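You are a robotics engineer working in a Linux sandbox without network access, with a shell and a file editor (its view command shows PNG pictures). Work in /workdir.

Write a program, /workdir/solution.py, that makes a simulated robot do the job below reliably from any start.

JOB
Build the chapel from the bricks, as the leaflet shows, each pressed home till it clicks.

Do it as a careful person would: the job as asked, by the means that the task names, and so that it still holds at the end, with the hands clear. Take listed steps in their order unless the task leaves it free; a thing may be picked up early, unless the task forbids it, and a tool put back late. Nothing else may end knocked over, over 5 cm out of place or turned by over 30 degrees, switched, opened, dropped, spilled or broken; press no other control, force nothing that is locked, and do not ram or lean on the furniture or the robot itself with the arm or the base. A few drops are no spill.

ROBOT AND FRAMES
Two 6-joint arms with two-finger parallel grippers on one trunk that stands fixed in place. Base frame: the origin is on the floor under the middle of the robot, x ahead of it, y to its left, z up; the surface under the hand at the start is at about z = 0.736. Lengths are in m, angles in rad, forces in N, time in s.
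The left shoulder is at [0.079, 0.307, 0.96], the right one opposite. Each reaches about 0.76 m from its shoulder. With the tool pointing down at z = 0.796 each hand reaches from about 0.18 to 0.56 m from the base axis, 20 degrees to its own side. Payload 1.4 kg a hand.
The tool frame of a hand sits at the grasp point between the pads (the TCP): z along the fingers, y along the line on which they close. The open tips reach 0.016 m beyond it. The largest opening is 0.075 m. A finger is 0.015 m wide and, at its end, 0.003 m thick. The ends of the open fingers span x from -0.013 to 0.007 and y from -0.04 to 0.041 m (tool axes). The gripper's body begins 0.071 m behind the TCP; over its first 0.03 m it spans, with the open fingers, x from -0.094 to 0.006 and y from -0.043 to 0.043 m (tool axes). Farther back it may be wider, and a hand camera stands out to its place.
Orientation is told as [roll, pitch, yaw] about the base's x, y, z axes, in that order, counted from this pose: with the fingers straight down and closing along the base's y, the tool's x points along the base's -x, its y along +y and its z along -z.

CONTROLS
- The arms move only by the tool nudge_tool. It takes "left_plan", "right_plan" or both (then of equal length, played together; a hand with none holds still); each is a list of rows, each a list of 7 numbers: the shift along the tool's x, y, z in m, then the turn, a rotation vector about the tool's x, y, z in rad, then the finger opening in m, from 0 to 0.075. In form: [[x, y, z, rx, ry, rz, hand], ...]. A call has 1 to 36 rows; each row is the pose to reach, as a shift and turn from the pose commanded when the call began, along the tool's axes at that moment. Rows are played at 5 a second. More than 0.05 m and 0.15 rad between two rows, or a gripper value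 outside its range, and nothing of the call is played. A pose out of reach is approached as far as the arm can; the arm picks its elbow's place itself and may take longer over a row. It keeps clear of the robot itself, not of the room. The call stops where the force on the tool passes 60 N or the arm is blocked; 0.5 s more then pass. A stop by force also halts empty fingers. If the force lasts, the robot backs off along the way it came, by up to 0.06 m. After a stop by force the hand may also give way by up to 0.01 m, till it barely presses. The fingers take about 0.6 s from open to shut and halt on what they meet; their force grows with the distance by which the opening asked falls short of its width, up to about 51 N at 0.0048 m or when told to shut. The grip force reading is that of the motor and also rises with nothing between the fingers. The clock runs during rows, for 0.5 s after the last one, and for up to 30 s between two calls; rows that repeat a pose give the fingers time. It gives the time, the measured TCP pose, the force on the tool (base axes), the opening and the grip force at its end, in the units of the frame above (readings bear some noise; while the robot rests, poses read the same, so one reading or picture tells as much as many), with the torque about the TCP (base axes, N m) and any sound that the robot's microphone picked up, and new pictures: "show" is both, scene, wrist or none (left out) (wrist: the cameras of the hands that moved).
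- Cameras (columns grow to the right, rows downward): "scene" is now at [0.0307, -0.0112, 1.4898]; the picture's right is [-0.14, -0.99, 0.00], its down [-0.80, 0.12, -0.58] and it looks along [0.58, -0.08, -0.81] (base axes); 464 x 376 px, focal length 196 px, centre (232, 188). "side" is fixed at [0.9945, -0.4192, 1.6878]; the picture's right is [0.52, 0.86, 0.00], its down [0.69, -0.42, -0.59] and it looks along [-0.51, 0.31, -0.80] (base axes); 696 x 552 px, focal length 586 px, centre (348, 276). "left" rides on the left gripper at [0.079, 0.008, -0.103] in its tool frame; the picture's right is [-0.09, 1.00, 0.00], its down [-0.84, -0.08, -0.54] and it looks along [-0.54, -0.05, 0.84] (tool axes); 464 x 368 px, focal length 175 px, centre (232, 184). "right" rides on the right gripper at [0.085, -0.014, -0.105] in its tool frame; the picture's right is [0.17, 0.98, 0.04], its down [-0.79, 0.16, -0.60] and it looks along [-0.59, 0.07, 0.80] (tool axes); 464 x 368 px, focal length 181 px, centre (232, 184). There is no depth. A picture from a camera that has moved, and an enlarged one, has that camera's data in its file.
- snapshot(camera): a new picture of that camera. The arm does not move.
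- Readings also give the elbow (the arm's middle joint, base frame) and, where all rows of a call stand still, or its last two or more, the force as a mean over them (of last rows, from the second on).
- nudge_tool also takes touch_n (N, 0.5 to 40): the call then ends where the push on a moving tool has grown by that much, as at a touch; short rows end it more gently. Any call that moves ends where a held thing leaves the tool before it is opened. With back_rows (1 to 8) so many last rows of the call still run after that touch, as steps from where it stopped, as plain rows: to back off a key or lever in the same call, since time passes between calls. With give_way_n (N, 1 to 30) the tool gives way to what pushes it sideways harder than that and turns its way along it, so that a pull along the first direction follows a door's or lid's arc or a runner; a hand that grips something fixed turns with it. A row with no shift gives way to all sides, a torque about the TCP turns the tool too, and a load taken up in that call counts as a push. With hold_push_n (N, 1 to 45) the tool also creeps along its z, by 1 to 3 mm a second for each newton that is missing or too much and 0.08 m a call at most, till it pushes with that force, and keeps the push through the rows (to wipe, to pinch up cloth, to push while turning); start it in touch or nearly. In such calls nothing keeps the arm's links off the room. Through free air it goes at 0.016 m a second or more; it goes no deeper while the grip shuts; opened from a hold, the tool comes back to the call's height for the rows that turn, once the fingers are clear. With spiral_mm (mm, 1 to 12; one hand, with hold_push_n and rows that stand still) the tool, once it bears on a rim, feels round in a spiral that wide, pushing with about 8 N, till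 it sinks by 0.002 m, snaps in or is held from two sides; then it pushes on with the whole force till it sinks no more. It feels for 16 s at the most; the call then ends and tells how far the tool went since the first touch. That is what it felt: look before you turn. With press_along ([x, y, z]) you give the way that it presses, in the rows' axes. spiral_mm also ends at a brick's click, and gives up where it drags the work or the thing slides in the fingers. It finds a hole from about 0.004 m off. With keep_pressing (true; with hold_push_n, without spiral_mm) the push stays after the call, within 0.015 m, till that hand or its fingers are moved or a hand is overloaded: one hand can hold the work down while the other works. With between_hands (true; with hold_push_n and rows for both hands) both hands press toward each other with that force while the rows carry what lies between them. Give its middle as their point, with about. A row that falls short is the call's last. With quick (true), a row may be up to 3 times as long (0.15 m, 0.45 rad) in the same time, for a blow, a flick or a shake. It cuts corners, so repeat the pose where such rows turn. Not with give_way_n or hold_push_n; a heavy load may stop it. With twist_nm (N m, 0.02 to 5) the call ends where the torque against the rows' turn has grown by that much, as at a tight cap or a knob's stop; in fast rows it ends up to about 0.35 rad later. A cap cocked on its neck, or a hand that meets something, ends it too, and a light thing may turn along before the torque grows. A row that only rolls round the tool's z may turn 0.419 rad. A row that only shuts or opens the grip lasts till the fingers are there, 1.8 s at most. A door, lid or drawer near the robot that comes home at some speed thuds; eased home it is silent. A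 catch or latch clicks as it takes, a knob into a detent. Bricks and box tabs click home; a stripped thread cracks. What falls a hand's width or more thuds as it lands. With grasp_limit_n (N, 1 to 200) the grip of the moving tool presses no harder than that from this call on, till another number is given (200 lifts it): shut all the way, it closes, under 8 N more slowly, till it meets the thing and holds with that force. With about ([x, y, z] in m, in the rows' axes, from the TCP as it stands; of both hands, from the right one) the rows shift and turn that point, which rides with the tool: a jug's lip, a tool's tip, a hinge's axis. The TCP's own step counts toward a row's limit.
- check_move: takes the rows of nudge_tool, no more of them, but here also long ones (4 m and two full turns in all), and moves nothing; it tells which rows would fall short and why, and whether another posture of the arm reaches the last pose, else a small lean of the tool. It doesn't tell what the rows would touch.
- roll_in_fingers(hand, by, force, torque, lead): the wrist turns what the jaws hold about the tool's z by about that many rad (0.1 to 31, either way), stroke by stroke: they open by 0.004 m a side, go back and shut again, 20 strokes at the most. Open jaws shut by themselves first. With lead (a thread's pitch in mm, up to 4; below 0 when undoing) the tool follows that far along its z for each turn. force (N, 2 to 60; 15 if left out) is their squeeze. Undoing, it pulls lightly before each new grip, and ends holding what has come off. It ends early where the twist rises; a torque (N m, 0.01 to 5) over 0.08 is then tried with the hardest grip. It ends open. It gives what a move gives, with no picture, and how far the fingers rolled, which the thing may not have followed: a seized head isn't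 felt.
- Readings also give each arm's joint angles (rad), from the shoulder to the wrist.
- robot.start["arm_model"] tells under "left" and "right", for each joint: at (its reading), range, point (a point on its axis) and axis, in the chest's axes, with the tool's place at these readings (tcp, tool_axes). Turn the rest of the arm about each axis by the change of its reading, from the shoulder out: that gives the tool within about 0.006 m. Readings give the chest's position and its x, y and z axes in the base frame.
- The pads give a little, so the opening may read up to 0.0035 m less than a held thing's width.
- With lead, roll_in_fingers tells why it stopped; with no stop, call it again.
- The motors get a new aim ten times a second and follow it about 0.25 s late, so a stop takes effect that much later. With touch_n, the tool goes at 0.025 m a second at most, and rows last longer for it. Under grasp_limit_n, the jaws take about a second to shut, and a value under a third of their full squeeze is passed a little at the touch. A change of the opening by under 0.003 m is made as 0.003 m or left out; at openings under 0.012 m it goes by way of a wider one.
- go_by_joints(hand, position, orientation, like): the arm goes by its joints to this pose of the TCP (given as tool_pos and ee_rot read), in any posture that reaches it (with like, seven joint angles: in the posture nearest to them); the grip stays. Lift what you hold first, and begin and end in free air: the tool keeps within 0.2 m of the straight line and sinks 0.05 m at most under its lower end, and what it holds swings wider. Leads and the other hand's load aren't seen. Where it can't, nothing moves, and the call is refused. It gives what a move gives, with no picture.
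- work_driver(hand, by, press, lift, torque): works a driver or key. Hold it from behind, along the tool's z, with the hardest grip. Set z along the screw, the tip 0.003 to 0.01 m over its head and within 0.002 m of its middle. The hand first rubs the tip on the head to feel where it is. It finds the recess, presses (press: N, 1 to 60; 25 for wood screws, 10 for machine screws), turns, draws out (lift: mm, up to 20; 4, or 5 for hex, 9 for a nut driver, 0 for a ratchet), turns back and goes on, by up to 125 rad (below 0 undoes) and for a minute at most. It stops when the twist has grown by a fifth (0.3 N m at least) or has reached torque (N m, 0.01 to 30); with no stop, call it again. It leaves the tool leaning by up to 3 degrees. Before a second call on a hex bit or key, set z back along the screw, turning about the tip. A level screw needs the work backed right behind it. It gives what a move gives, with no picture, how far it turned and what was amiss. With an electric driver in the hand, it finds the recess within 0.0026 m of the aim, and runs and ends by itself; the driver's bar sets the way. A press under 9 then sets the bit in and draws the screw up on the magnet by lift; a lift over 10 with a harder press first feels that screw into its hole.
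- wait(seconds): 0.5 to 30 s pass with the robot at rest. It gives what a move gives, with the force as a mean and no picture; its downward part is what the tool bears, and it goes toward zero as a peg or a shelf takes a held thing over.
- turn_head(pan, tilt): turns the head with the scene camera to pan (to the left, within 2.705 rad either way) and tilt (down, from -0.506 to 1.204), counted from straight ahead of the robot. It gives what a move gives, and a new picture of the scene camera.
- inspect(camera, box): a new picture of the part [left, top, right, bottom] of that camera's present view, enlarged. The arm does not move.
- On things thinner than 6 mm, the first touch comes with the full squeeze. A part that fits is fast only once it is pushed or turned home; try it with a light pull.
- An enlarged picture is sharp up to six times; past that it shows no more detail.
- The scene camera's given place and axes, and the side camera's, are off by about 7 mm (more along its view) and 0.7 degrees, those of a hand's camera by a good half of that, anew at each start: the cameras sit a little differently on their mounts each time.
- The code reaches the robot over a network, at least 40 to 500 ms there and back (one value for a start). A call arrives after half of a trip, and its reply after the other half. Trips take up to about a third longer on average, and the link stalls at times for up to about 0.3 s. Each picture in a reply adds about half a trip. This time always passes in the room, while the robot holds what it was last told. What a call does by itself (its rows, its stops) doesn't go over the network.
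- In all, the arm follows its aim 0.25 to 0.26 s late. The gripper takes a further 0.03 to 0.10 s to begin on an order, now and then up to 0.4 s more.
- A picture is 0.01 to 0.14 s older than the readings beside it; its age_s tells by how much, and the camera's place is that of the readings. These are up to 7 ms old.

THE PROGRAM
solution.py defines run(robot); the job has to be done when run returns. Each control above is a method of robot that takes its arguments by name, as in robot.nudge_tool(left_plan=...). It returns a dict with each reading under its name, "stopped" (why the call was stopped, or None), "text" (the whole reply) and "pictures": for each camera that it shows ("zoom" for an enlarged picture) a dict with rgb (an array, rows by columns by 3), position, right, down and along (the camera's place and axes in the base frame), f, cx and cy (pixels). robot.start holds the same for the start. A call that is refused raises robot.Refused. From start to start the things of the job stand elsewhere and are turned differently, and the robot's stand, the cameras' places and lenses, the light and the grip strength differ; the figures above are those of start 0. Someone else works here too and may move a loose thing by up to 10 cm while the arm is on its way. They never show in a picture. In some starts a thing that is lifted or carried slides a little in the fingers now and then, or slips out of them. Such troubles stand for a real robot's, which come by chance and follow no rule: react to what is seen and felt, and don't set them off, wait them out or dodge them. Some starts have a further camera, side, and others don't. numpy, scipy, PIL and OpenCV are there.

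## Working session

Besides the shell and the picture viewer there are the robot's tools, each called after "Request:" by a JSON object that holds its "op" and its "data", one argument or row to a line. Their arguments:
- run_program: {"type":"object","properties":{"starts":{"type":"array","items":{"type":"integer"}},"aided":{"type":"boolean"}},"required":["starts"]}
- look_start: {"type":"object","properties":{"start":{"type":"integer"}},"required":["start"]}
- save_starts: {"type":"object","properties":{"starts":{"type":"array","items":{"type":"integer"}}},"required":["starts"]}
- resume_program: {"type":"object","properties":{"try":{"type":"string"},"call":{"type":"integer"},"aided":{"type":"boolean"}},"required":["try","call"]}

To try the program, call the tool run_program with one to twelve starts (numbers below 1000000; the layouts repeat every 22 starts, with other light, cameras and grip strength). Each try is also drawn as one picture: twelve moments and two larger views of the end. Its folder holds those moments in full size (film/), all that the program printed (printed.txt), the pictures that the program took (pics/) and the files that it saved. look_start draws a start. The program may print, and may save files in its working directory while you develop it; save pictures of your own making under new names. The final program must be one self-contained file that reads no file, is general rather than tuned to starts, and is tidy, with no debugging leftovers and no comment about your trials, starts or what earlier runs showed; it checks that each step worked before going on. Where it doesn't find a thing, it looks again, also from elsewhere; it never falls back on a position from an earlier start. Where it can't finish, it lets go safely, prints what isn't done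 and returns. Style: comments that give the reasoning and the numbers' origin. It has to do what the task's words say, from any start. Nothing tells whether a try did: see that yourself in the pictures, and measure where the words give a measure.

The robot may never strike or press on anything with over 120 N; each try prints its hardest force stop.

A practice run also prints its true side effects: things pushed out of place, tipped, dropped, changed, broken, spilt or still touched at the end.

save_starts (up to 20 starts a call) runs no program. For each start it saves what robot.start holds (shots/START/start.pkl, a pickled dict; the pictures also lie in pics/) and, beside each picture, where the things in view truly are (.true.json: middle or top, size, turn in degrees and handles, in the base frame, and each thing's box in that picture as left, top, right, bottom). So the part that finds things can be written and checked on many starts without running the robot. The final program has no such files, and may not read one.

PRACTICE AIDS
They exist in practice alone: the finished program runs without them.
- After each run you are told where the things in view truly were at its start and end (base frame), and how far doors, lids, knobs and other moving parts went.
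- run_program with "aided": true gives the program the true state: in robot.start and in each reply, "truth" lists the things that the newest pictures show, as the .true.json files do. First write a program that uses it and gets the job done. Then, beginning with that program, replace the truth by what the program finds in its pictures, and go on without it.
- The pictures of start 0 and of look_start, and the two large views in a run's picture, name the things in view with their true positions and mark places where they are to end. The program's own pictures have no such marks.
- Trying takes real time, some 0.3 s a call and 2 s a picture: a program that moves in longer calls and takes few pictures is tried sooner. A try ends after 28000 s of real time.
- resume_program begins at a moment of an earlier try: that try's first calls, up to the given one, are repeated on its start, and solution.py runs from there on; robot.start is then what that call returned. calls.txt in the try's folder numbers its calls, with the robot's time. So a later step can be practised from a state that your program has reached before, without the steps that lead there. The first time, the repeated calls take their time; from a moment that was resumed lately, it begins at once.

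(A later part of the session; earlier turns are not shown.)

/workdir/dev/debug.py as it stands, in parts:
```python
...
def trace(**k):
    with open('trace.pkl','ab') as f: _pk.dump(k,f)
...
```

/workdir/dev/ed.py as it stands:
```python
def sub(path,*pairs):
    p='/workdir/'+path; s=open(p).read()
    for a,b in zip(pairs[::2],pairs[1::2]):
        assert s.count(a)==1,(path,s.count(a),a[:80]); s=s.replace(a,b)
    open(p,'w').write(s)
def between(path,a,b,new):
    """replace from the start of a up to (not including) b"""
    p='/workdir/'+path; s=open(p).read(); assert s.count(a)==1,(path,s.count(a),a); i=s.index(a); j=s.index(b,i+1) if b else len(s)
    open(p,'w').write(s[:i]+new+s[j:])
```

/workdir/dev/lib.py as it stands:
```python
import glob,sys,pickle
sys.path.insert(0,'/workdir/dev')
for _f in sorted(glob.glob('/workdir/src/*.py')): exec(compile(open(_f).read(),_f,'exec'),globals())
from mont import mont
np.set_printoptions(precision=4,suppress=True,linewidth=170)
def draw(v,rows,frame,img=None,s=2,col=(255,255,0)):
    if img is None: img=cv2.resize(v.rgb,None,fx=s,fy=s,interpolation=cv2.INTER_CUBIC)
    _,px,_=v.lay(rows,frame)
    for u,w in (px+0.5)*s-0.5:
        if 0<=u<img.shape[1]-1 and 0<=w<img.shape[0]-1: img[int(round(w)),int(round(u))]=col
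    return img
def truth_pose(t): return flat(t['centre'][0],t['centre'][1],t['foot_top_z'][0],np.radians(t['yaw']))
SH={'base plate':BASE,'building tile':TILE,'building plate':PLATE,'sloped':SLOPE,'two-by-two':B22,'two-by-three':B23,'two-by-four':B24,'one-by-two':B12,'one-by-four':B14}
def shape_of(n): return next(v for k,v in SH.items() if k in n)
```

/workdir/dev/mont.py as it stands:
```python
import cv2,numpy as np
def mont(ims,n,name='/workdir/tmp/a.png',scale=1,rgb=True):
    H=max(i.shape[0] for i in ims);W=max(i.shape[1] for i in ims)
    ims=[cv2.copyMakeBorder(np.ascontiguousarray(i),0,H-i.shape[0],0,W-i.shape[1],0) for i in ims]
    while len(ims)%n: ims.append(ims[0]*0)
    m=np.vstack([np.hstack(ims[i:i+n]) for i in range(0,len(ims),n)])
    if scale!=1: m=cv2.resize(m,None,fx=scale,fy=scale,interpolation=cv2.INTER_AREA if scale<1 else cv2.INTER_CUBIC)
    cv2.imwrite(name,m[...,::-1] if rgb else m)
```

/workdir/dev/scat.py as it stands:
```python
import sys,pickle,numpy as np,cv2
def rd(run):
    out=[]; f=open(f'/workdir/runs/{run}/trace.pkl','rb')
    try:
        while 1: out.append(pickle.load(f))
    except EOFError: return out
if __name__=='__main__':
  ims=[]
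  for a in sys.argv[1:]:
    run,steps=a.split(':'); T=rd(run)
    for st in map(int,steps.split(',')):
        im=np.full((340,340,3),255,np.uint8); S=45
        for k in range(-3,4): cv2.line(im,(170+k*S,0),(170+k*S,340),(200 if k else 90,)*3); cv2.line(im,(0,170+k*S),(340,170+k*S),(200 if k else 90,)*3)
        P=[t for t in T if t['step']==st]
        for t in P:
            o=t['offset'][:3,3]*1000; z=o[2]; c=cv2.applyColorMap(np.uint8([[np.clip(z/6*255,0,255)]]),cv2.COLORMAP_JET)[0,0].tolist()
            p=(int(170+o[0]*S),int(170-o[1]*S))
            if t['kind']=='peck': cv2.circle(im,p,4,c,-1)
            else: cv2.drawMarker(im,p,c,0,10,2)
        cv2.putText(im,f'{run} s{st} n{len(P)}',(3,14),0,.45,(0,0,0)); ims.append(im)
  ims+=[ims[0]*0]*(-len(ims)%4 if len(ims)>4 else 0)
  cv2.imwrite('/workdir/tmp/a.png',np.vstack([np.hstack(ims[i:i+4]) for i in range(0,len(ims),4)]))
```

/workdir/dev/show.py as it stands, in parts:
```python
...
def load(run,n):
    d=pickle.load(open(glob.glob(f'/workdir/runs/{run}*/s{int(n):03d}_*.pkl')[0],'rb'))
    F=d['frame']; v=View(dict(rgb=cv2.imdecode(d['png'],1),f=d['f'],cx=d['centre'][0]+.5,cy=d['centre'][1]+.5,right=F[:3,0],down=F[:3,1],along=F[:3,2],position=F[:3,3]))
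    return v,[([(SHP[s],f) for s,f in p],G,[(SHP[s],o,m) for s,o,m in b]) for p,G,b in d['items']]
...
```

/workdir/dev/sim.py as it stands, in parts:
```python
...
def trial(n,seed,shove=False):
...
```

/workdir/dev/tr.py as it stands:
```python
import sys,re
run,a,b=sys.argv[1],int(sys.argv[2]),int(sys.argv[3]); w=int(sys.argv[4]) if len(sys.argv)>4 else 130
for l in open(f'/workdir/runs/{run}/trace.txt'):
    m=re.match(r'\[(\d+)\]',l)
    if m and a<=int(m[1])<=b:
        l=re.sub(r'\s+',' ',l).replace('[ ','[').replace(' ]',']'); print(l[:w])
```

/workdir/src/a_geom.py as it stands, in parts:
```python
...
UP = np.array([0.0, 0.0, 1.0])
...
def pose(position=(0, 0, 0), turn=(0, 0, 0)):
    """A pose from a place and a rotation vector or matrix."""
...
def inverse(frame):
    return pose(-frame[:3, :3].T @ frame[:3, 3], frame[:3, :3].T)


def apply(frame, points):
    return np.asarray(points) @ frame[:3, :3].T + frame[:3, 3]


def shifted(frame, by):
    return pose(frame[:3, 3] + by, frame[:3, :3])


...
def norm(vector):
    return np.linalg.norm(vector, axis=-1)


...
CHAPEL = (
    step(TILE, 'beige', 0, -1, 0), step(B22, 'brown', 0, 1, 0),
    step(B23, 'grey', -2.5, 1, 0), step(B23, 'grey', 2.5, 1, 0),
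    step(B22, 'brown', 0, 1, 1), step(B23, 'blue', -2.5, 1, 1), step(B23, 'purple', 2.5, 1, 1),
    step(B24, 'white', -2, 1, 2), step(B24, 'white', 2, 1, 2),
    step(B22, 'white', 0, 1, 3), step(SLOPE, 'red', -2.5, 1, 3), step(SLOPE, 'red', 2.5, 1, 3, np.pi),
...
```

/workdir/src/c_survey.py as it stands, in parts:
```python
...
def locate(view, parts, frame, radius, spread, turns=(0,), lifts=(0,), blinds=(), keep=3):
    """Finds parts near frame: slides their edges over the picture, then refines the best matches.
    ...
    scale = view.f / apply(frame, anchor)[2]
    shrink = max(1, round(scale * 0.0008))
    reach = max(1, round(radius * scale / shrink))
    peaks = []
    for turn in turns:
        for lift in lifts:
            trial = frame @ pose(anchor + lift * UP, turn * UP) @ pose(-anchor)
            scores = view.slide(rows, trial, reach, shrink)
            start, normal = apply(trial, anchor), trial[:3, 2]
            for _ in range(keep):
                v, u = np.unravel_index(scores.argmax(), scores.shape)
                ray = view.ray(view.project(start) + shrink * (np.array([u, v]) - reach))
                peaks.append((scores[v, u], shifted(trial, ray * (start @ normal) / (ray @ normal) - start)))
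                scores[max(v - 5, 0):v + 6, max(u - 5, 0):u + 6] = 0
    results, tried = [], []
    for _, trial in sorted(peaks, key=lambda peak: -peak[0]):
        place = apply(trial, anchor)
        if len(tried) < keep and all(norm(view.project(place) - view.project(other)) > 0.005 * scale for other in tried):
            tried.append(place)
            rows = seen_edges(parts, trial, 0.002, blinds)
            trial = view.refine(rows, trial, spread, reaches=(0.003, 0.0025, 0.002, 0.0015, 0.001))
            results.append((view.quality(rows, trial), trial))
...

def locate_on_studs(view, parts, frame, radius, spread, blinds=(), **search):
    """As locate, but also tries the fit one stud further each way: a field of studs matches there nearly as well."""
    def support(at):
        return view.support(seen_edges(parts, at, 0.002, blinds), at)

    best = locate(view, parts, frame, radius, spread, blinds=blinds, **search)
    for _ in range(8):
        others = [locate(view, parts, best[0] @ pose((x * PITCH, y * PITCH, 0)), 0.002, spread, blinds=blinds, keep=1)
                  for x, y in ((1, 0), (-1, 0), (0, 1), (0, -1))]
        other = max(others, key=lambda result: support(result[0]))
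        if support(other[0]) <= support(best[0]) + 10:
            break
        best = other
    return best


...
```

```bash
cd /workdir; cat > tmp/e1.py <<'E'
import sys; sys.path.insert(0,'dev')
from ed import *
sub('src/c_survey.py','''            start, normal = apply(trial, anchor), trial[:3, 2]
''','''            start, stiffness = apply(trial, anchor), trial[:3, :3] / np.square(spread[:3]) @ trial[:3, :3].T
''','''                peaks.append((scores[v, u], shifted(trial, ray * (start @ normal) / (ray @ normal) - start)))
''','''                nearest = ray * (ray @ stiffness @ start) / (ray @ stiffness @ ray)   # as spread counts distance
                peaks.append((scores[v, u], shifted(trial, nearest - start)))
''','''def locate_on_studs(''','''def track(view, parts, frame, radius, blinds):
    """As locate, for parts whose distance and turn are known better than this picture can tell them."""
    sight = pose(frame[:3, 3], Rotation.align_vectors([frame[:3, 3]], [UP])[0].as_matrix())
    own = inverse(sight) @ frame
    found, quality = locate(view, [(shape, own @ part) for shape, part in parts], sight, radius,
                            (0.01, 0.01, 1e-5, 1e-4, 1e-4, 1e-4), blinds=blinds, keep=1)
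    return found @ own, quality


def locate_on_studs(''')
E
python3 tmp/e1.py; python3 -c "import scipy; print(scipy.__version__)"
cat > tmp/t22.py <<'E'
import sys,re; sys.path.insert(0,'dev')
from show import *
np.set_printoptions(precision=2)
for run in sys.argv[1:]:
    seqs=[]; cur=None
    for l in open(f'runs/{run}/trace.txt'):
        m=re.match(r'\[(\d+)\]\s+(hover|peck|press|BUILT|MISHAP) ?(\S*)',l)
        if not m: continue
        if m[2]=='hover': cur=[int(m[1])]; seqs.append(cur)
        elif m[2] in('peck','press') and cur is not None: cur.append((int(m[1]),m[2]))
        else: cur=None
    for s in seqs:
        v,it=load(run,s[0]); ref=it[0][1]; name=it[0][0][0][0].name; rows=[]
        for n,kind in s[1:][-14:]:
            v,it=load(run,n)
            if v.f<400: continue
            parts,old,bl=it[0]; seen=it[1][1]
            h,q=track(v,parts,ref,.002,bl)
            o=inverse(seen)@h; sl=apply(h,parts[0][0].middle)@seen[:3,:3]; sl/=-sl[2]
            rows.append((kind=='peck',norm((h-ref)[:3,3])*1e3,q,*(o[:3,3]*1e3),(inverse(seen)@old)[2,3]*1e3,*sl))
        if not rows: continue
        R=np.array(rows); P=R[R[:,0]==1]; rest=P[:-1]
        if len(rest)==0: continue
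        r=np.median(rest[:,5]); end=R[-1,3:6]+R[-1,7:10]*(r-4.1)
        print(f'{run[4:]} {name[:9]:9} n{len(rest):2} shift {P[:,1].max():.2f}/{R[:,1].max():.2f} q {P[:,2].min():.2f} rest {r:.1f} sd {rest[:,5].std():.2f} (old {rest[:,6].std():.2f}) sunk {r-P[-1,5]:.1f} end',end)
E
python3 tmp/t22.py 023_start32 023_start36 & python3 tmp/t22.py 023_start29 > tmp/o29.txt; wait; cat tmp/o29.txt
```

```text
1.16.1
start32 2x2 tile  n 2 shift 0.18/0.18 q 0.96 rest 3.3 sd 0.03 (old 0.01) sunk 1.4 end [ 0.21  0.28 -0.3 ]
start32 2x2 brick n 2 shift 0.06/0.06 q 0.92 rest 4.0 sd 0.12 (old 0.12) sunk 2.9 end [ 0.61 -0.03 -0.14]
start32 2x3 brick n 3 shift 0.08/0.08 q 0.84 rest 4.5 sd 0.10 (old 0.16) sunk 1.7 end [-0.85 -0.18 -0.68]
start32 2x3 brick n 2 shift 0.14/0.16 q 0.81 rest 4.2 sd 0.02 (old 0.02) sunk 1.2 end [ 0.36 -0.07 -0.26]
start32 2x2 brick n 8 shift 0.13/0.13 q 0.92 rest 4.5 sd 0.67 (old 0.69) sunk 4.0 end [ 0.03 -1.11 -0.05]
start32 2x3 brick n 4 shift 0.08/0.12 q 0.84 rest 3.5 sd 0.06 (old 0.10) sunk 1.7 end [-0.14 -0.03 -0.18]
start32 2x3 brick n 7 shift 0.06/0.06 q 0.93 rest 3.8 sd 0.45 (old 0.44) sunk 1.4 end [ 0.77  0.08 -0.27]
start32 2x4 brick n 2 shift 0.04/0.05 q 0.84 rest 4.4 sd 0.19 (old 0.21) sunk 1.1 end [-0.06 -0.18 -0.46]
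start32 2x4 brick n 6 shift 0.07/0.09 q 0.78 rest 3.2 sd 0.53 (old 0.53) sunk 0.0 end [ 0.83 -0.24  0.86]
start32 2x2 brick n 3 shift 0.08/0.08 q 0.88 rest 4.3 sd 0.13 (old 0.16) sunk 1.6 end [-0.12  0.57  0.05]
start32 2x3 slope n 7 shift 0.06/0.14 q 0.81 rest 3.6 sd 0.11 (old 0.19) sunk 1.3 end [-0.44  0.03 -0.28]
start32 2x3 slope n 7 shift 0.11/0.12 q 0.93 rest 3.6 sd 0.15 (old 0.16) sunk 1.6 end [ 0.66  0.01 -0.09]
start32 2x2 brick n 5 shift 0.06/0.13 q 0.85 rest 4.3 sd 0.07 (old 0.08) sunk 1.3 end [ 0.68 -0.02 -0.13]
start32 2x2 plate n 4 shift 0.16/0.16 q 0.89 rest 3.5 sd 0.14 (old 0.14) sunk 1.3 end [0.18 0.54 0.09]
start32 1x2 brick n 4 shift 0.11/0.11 q 0.93 rest 2.8 sd 2.06 (old 1.59) sunk 2.2 end [-1.26 -0.29  1.86]
start32 1x2 brick n 8 shift 0.21/0.21 q 0.84 rest 4.0 sd 0.11 (old 0.11) sunk 4.4 end [ 1.23  0.11 -0.28]
start32 1x4 brick n 4 shift 0.04/0.06 q 0.90 rest 4.5 sd 0.23 (old 0.50) sunk 4.2 end [1.37 0.1  0.02]
start32 1x2 brick n 6 shift 0.23/0.49 q 0.83 rest 5.1 sd 0.25 (old 0.96) sunk 4.5 end [-2.25 -0.09 -0.53]
start36 2x2 tile  n 6 shift 1.09/1.09 q 0.98 rest 3.1 sd 0.39 (old 0.48) sunk 2.9 end [ 0.13 -0.31  0.7 ]
start36 2x2 brick n 3 shift 0.07/0.07 q 0.78 rest 3.4 sd 1.05 (old 1.22) sunk 4.1 end [ 0.05 -0.14  0.07]
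start36 2x3 brick n 3 shift 0.08/0.09 q 0.84 rest 4.0 sd 0.02 (old 0.08) sunk 3.8 end [-0.41  0.02 -0.  ]
start36 2x3 brick n 2 shift 0.06/0.06 q 0.92 rest 3.7 sd 0.04 (old 0.01) sunk 1.4 end [-0.18 -0.01 -0.16]
start36 2x2 brick n 3 shift 0.14/0.14 q 0.80 rest 3.8 sd 0.11 (old 0.15) sunk 4.2 end [-0.11 -0.44 -0.13]
start36 2x3 brick n 6 shift 0.06/0.06 q 0.85 rest 3.9 sd 0.10 (old 0.13) sunk 4.4 end [ 0.7   0.03 -0.35]
start36 2x3 brick n 2 shift 0.09/0.09 q 0.93 rest 3.7 sd 0.00 (old 0.06) sunk 1.7 end [-0.33 -0.07 -0.3 ]
start36 2x4 brick n 4 shift 0.08/0.08 q 0.80 rest 3.9 sd 0.10 (old 0.13) sunk 3.9 end [-0.5   0.04  0.05]
start36 2x2 brick n 3 shift 0.03/0.04 q 0.83 rest 4.3 sd 0.06 (old 0.06) sunk 4.3 end [ 0.54  0.07 -0.51]
start36 2x3 slope n 2 shift 0.08/0.08 q 0.69 rest 3.8 sd 0.07 (old 0.05) sunk 4.1 end [-0.57  0.01 -0.12]
start36 2x3 slope n 5 shift 0.06/0.07 q 0.94 rest 3.9 sd 0.17 (old 0.22) sunk 2.8 end [ 0.69 -0.16 -0.53]
start36 2x2 plate n12 shift 0.10/0.10 q 0.93 rest 4.4 sd 0.09 (old 0.14) sunk 4.0 end [-0.05 -0.95  0.05]
start36 1x2 brick n 3 shift 0.10/0.10 q 0.86 rest 3.3 sd 0.03 (old 0.06) sunk 4.1 end [-0.51 -0.1   0.03]
start36 1x2 brick n 7 shift 0.14/0.14 q 0.85 rest 4.4 sd 0.12 (old 0.25) sunk 5.0 end [ 0.78 -0.3  -0.28]
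start36 1x4 brick n 8 shift 3.12/3.12 q 0.58 rest 5.7 sd 0.69 (old 3.79) sunk -1.5 end [-16.61   5.07   5.64]
start29 2x2 tile  n 3 shift 0.08/0.09 q 0.96 rest 4.6 sd 0.12 (old 0.17) sunk 1.5 end [ 0.26 -0.3  -0.24]
start29 2x2 brick n12 shift 0.04/0.04 q 0.91 rest 6.0 sd 0.84 (old 0.81) sunk 5.5 end [ 3.07  0.29 -2.22]
start29 2x3 brick n 7 shift 0.05/0.08 q 0.84 rest 4.5 sd 0.54 (old 0.54) sunk 1.6 end [-0.71 -0.03 -0.44]
start29 2x3 brick n 7 shift 0.10/0.11 q 0.92 rest 3.8 sd 0.14 (old 0.16) sunk 1.5 end [ 0.35  0.03 -0.23]
start29 2x2 brick n 9 shift 0.13/0.24 q 0.78 rest 3.5 sd 0.13 (old 0.23) sunk 1.6 end [-0.2  -1.02 -0.32]
start29 2x3 brick n 3 shift 0.06/0.06 q 0.84 rest 4.6 sd 0.73 (old 0.67) sunk 3.9 end [ 0.64  0.11 -0.52]
start29 2x3 brick n 5 shift 0.17/0.17 q 0.79 rest 3.9 sd 0.71 (old 0.72) sunk 1.3 end [-0.23 -0.38 -0.19]
start29 2x4 brick n 5 shift 0.06/0.11 q 0.82 rest 4.8 sd 0.16 (old 0.16) sunk 1.2 end [-0.23  0.12 -0.3 ]
start29 2x4 brick n 1 shift 0.05/0.20 q 0.77 rest 4.6 sd 0.00 (old 0.00) sunk 1.1 end [ 0.46 -0.07 -0.16]
start29 2x2 brick n 6 shift 0.06/0.06 q 0.82 rest 3.9 sd 0.09 (old 0.07) sunk 4.1 end [ 0.31 -0.11 -0.04]
start29 2x3 slope n13 shift 0.22/0.22 q 0.80 rest 4.3 sd 0.27 (old 0.40) sunk 0.2 end [1.07 0.08 3.86]
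start29 2x3 slope n 3 shift 0.04/0.08 q 0.82 rest 3.4 sd 0.16 (old 0.06) sunk 1.3 end [-0.35  0.04  0.05]
start29 2x3 slope n 4 shift 0.07/0.07 q 0.65 rest 3.8 sd 0.04 (old 0.12) sunk 1.3 end [-0.79 -0.18  2.79]
```

```bash
cd /workdir; cat > tmp/t23.py <<'E'
import sys; sys.path.insert(0,'dev')
from scat import *
from lib import *
import glob,os
ims=[np.full((440,440,3),255,np.uint8) for _ in range(3)]; S=90; H=[]
for im in ims:
  for k in range(-2,3): cv2.line(im,(220+k*S,0),(220+k*S,440),(200 if k else 90,)*3); cv2.line(im,(0,220+k*S),(440,220+k*S),(200 if k else 90,)*3)
for f in sorted(glob.glob('runs/02[23]*/trace.pkl')):
    T=rd(f.split('/')[1])
    for st in range(18):
        P=[t for t in T if t['step']==st and 'slant' in t]; K=[t for t in P if t['kind']=='peck']
        if len(K)<3 or len(K)>30: continue
        r=np.percentile([t['offset'][2,3] for t in K[:-1]],60); sh=CHAPEL[st].shape
        for t in K:
            sl=t['slant']; u=sl[:2]/norm(sl[:2]); o=t['offset'][:3,3]+sl*(r-.0041); a,c=o[:2]@u*1e3,o[:2]@(-u[1],u[0])*1e3; sunk=4.1-o[2]*1e3
            im=ims[2 if sh.half[1]<.01 else 1 if t['toward'].any() else 0]
            cv2.circle(im,(int(220+a*S),int(220-c*S)),3,(0,0,220) if sunk<.7 else (0,160,0) if sunk<2.5 else (255,0,0),-1)
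        t=P[-1]; o=t['offset'][:3,3]; sl=t['slant']
        if r-o[2]>.003: H.append((st,(o-sl*(o[:2]@sl[:2])/(sl[:2]@sl[:2]))[2]*1e3,(r-o[2])*1e3,norm(sl[:2])))
H=np.array(H)
for st in range(18):
    h=H[H[:,0]==st]; print(st,CHAPEL[st].colour,CHAPEL[st].shape.name,h[:,1].round(1),'drop',np.median(h[:,2]).round(1) if len(h) else '')
print(np.median(H,0))
cv2.imwrite('tmp/a.png',np.hstack(ims))
E
python3 tmp/t23.py
```

```text
0 beige 2x2 tile [0.  0.2 0.  0.1 0.  0.8] drop 3.9
1 brown 2x2 brick [0.  0.5 0.7 0.4 0.6 0.5] drop 4.2
2 grey 2x3 brick [0.  0.5 0.4 0.4 0.5 0.2] drop 4.4
3 grey 2x3 brick [0.5 0.3 0.2 0.1 0.2 0.2] drop 4.4
4 brown 2x2 brick [0.7 0.1 0.1 1.  0.7] drop 4.5
5 blue 2x3 brick [0.4 0.4 0.5 0.3 0.5 0.8] drop 4.2
6 purple 2x3 brick [0.2 0.2 0.5 0.6 0.3 0.5] drop 4.5
7 white 2x4 brick [ 0.4 -0.1 -0.2] drop 4.3
8 white 2x4 brick [0.1 0.2 0.5 0.2] drop 3.7
9 white 2x2 brick [ 0.5  0.  -0.   0.7  0.4  0.3] drop 4.4
10 red 2x3 sloped brick [-0.   0.3] drop 4.0
11 red 2x3 sloped brick [0.1 0.7 0.3] drop 4.6
12 light blue 2x2 brick [ 0.3 -0.2] drop 3.6
13 red 2x2 plate [0.2 0.3 1.  0.8] drop 4.4
14 yellow 1x2 brick [0.4 0.3 0.8] drop 3.6
15 yellow 1x2 brick [0.7 0.3 1.5] drop 4.7
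16 yellow 1x4 brick [0.7 0.8] drop 3.7
17 yellow 1x2 brick [0.6 1.6] drop 5.4
[6.     0.3945 4.2862 1.1209]
```

View /workdir/tmp/a.png

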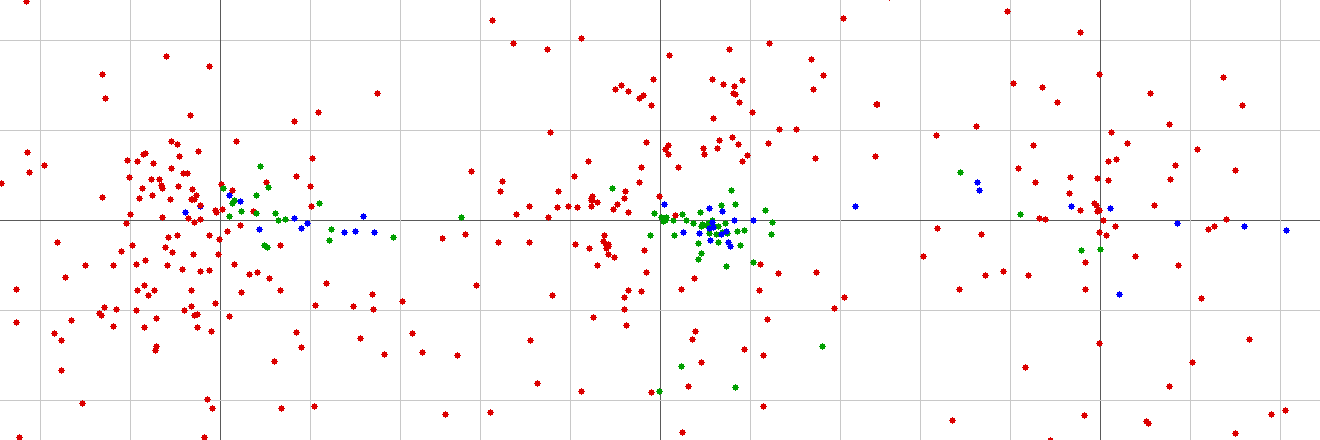

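```bash
cd /workdir; python3 dev/tr.py 023_start32 253 262 120 | grep -vE "sight|miss|crept|held"; python3 dev/tr.py 023_start32 345 358 120| grep -vE "sight|miss|crept|held";  python3 dev/show.py 0.75 023_start32:255,256,258,260,349,351,353,357
```

```text
[253] hover [-0.1 -2.4 30. -1. 0.3 -0.7] q 0.92 0.89 moved [1.3 1. 0.1] tilt [0.05 0.29] 
[255] peck 0 123456 [-2.51 0.68 5.59 2.02 0.03 1.93] [3.55 1.04] q 0.93 0.92 moved [0.7 1.5 0.1] 0 
[256] peck 1 123456 [-1.15 1.52 5.63 0.68 0.21 -0.28] [4.75 1.62] q 0.92 0.91 moved [0.1 -0.3 -0.1] 0 
[258] peck 2 1234 [-2.37 0.11 2.37 0.49 0.88 -0.12] [0.33 0.33] q 0.92 0.90 moved [0. 0.2 -0.2] 0 
[259] peck 3 1234 [-2.59 0.23 2.49 0.92 1.21 1.47] [0.26 0.53] q 0.92 0.91 moved [-0.3 1.5 -1.1] 0 
[260] peck 4 12346 [-2.42 0.15 2.24 0.62 0.48 1.34] [0.2 0.42] q 0.92 0.91 moved [1.6 0.6 -1.7] 1 
[261] press 14 [-1.76 0.26 1.86 0.56 0.12 1.46] [0.39 0.46] q 0.92 0.91 moved [-0. -0. 0.] [-0.2, -2.2, 16.6] 1 None 
[262] relaxed [-2.01 0.22 1.87 0.47 0.24 1.45] [0.18 0.45] q 0.93 0.91 moved [0. -0. -0.1] 
[262] BUILT 15 yellow 1x2 brick t 1187.00 clicked True 
[262] take left yellow 1x2 brick [304.38 341.27] lean 14.82 t 1098.70 
[345] press 14 [1.73 0.18 4.5 2.02 0.2 -1.] [3.11 0.36] q 0.87 0.88 moved [0.1 -0. -0.] [0.6, 1.3, 16.0] 0 None 
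[346] press 21 [2.08 0.11 4.78 2.26 0.19 -0.84] [3.11 0.33] q 0.88 0.88 moved [-0.1 0. -0.] [0.4, 1.0, 23.4] 0 None 
[347] relaxed [2.31 0.09 4.86 1.96 0.14 -1.22] [3. 0.34] q 0.85 0.88 moved [-0.5 0.1 0.1] 
[348] peck 15 123456 [2.58 -2.31 5.2 -2.42 0.33 1.88] [3.1 2.32] q 0.84 0.87 moved [0.4 -0.4 -0.1] 0 
[349] peck 16 123456 [2.25 -0.46 5.13 -1.48 0.52 1.22] [3.29 0.42] q 0.86 0.88 moved [0.4 -0.2 0.1] 0 
[351] peck 17 1234 [-1.39 0.1 -0.05 -1.45 0.53 0.62] [1.09 0.06] q 0.83 0.89 moved [0.2 1. -0.] 0 
[352] press 14 [-2.04 0.06 -0.49 -1.64 0.68 0.75] [1.18 0.] q 0.80 0.88 moved [0.2 0. -0.] [0.5, -0.8, 19.6] 0 None 
[353] press 21 [-1.85 -0.08 -1.11 -2. -0.84 0.75] [0.41 0.13] q 0.81 0.87 moved [-0.2 0.1 -0.1] [0.7, -0.4, 23.4] 0 None
[354] press 29 [-2.26 -0.04 -1.58 -2.19 -0.97 0.79] [0.28 0.1] q 0.78 0.87 moved [0.2 -0.1 0.1] [1.5, -2.3, 30.6] 0 None
[356] press 37 [-1.94 -0.39 -0.68 -2.03 0.17 2.07] [0.88 0.44] q 0.84 0.88 moved [0.2 0. 0.1] [1.9, -1.5, 38.6] 0 None 
[356] TEXT nudge_tool stops so far: 1 | stopped in row 3 (left hand): the arm was blocked; the commanded pose is now the
[357] press 46 [-0.9 -0.36 -0.13 -1.82 0.14 1.79] [0.59 0.39] q 0.83 0.89 moved [-0.7 -0.1 0.2] [-1.5, -0.3, 6.0] 1 stop
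[357] TEXT go_by_joints stops so far: 1 
[357] TEXT nudge_tool stops so far: 1 
[358] relaxed [-1.94 -0.09 -0.76 -1.65 -0.12 1.07] [0.81 0.16] q 0.82 0.89 moved [0.6 -0. -0.1] 
[358] TEXT nudge_tool stops so far: 1 
[358] TEXT nudge_tool stops so far: 1 
[358] BUILT 18 yellow 1x2 brick t 1457.80 clicked True 
[358] TEXT nudge_tool stops so far: 1 
[358] TEXT nudge_tool stops so far: 1 
[358] END real 1952.26 cpu 89.96 
```

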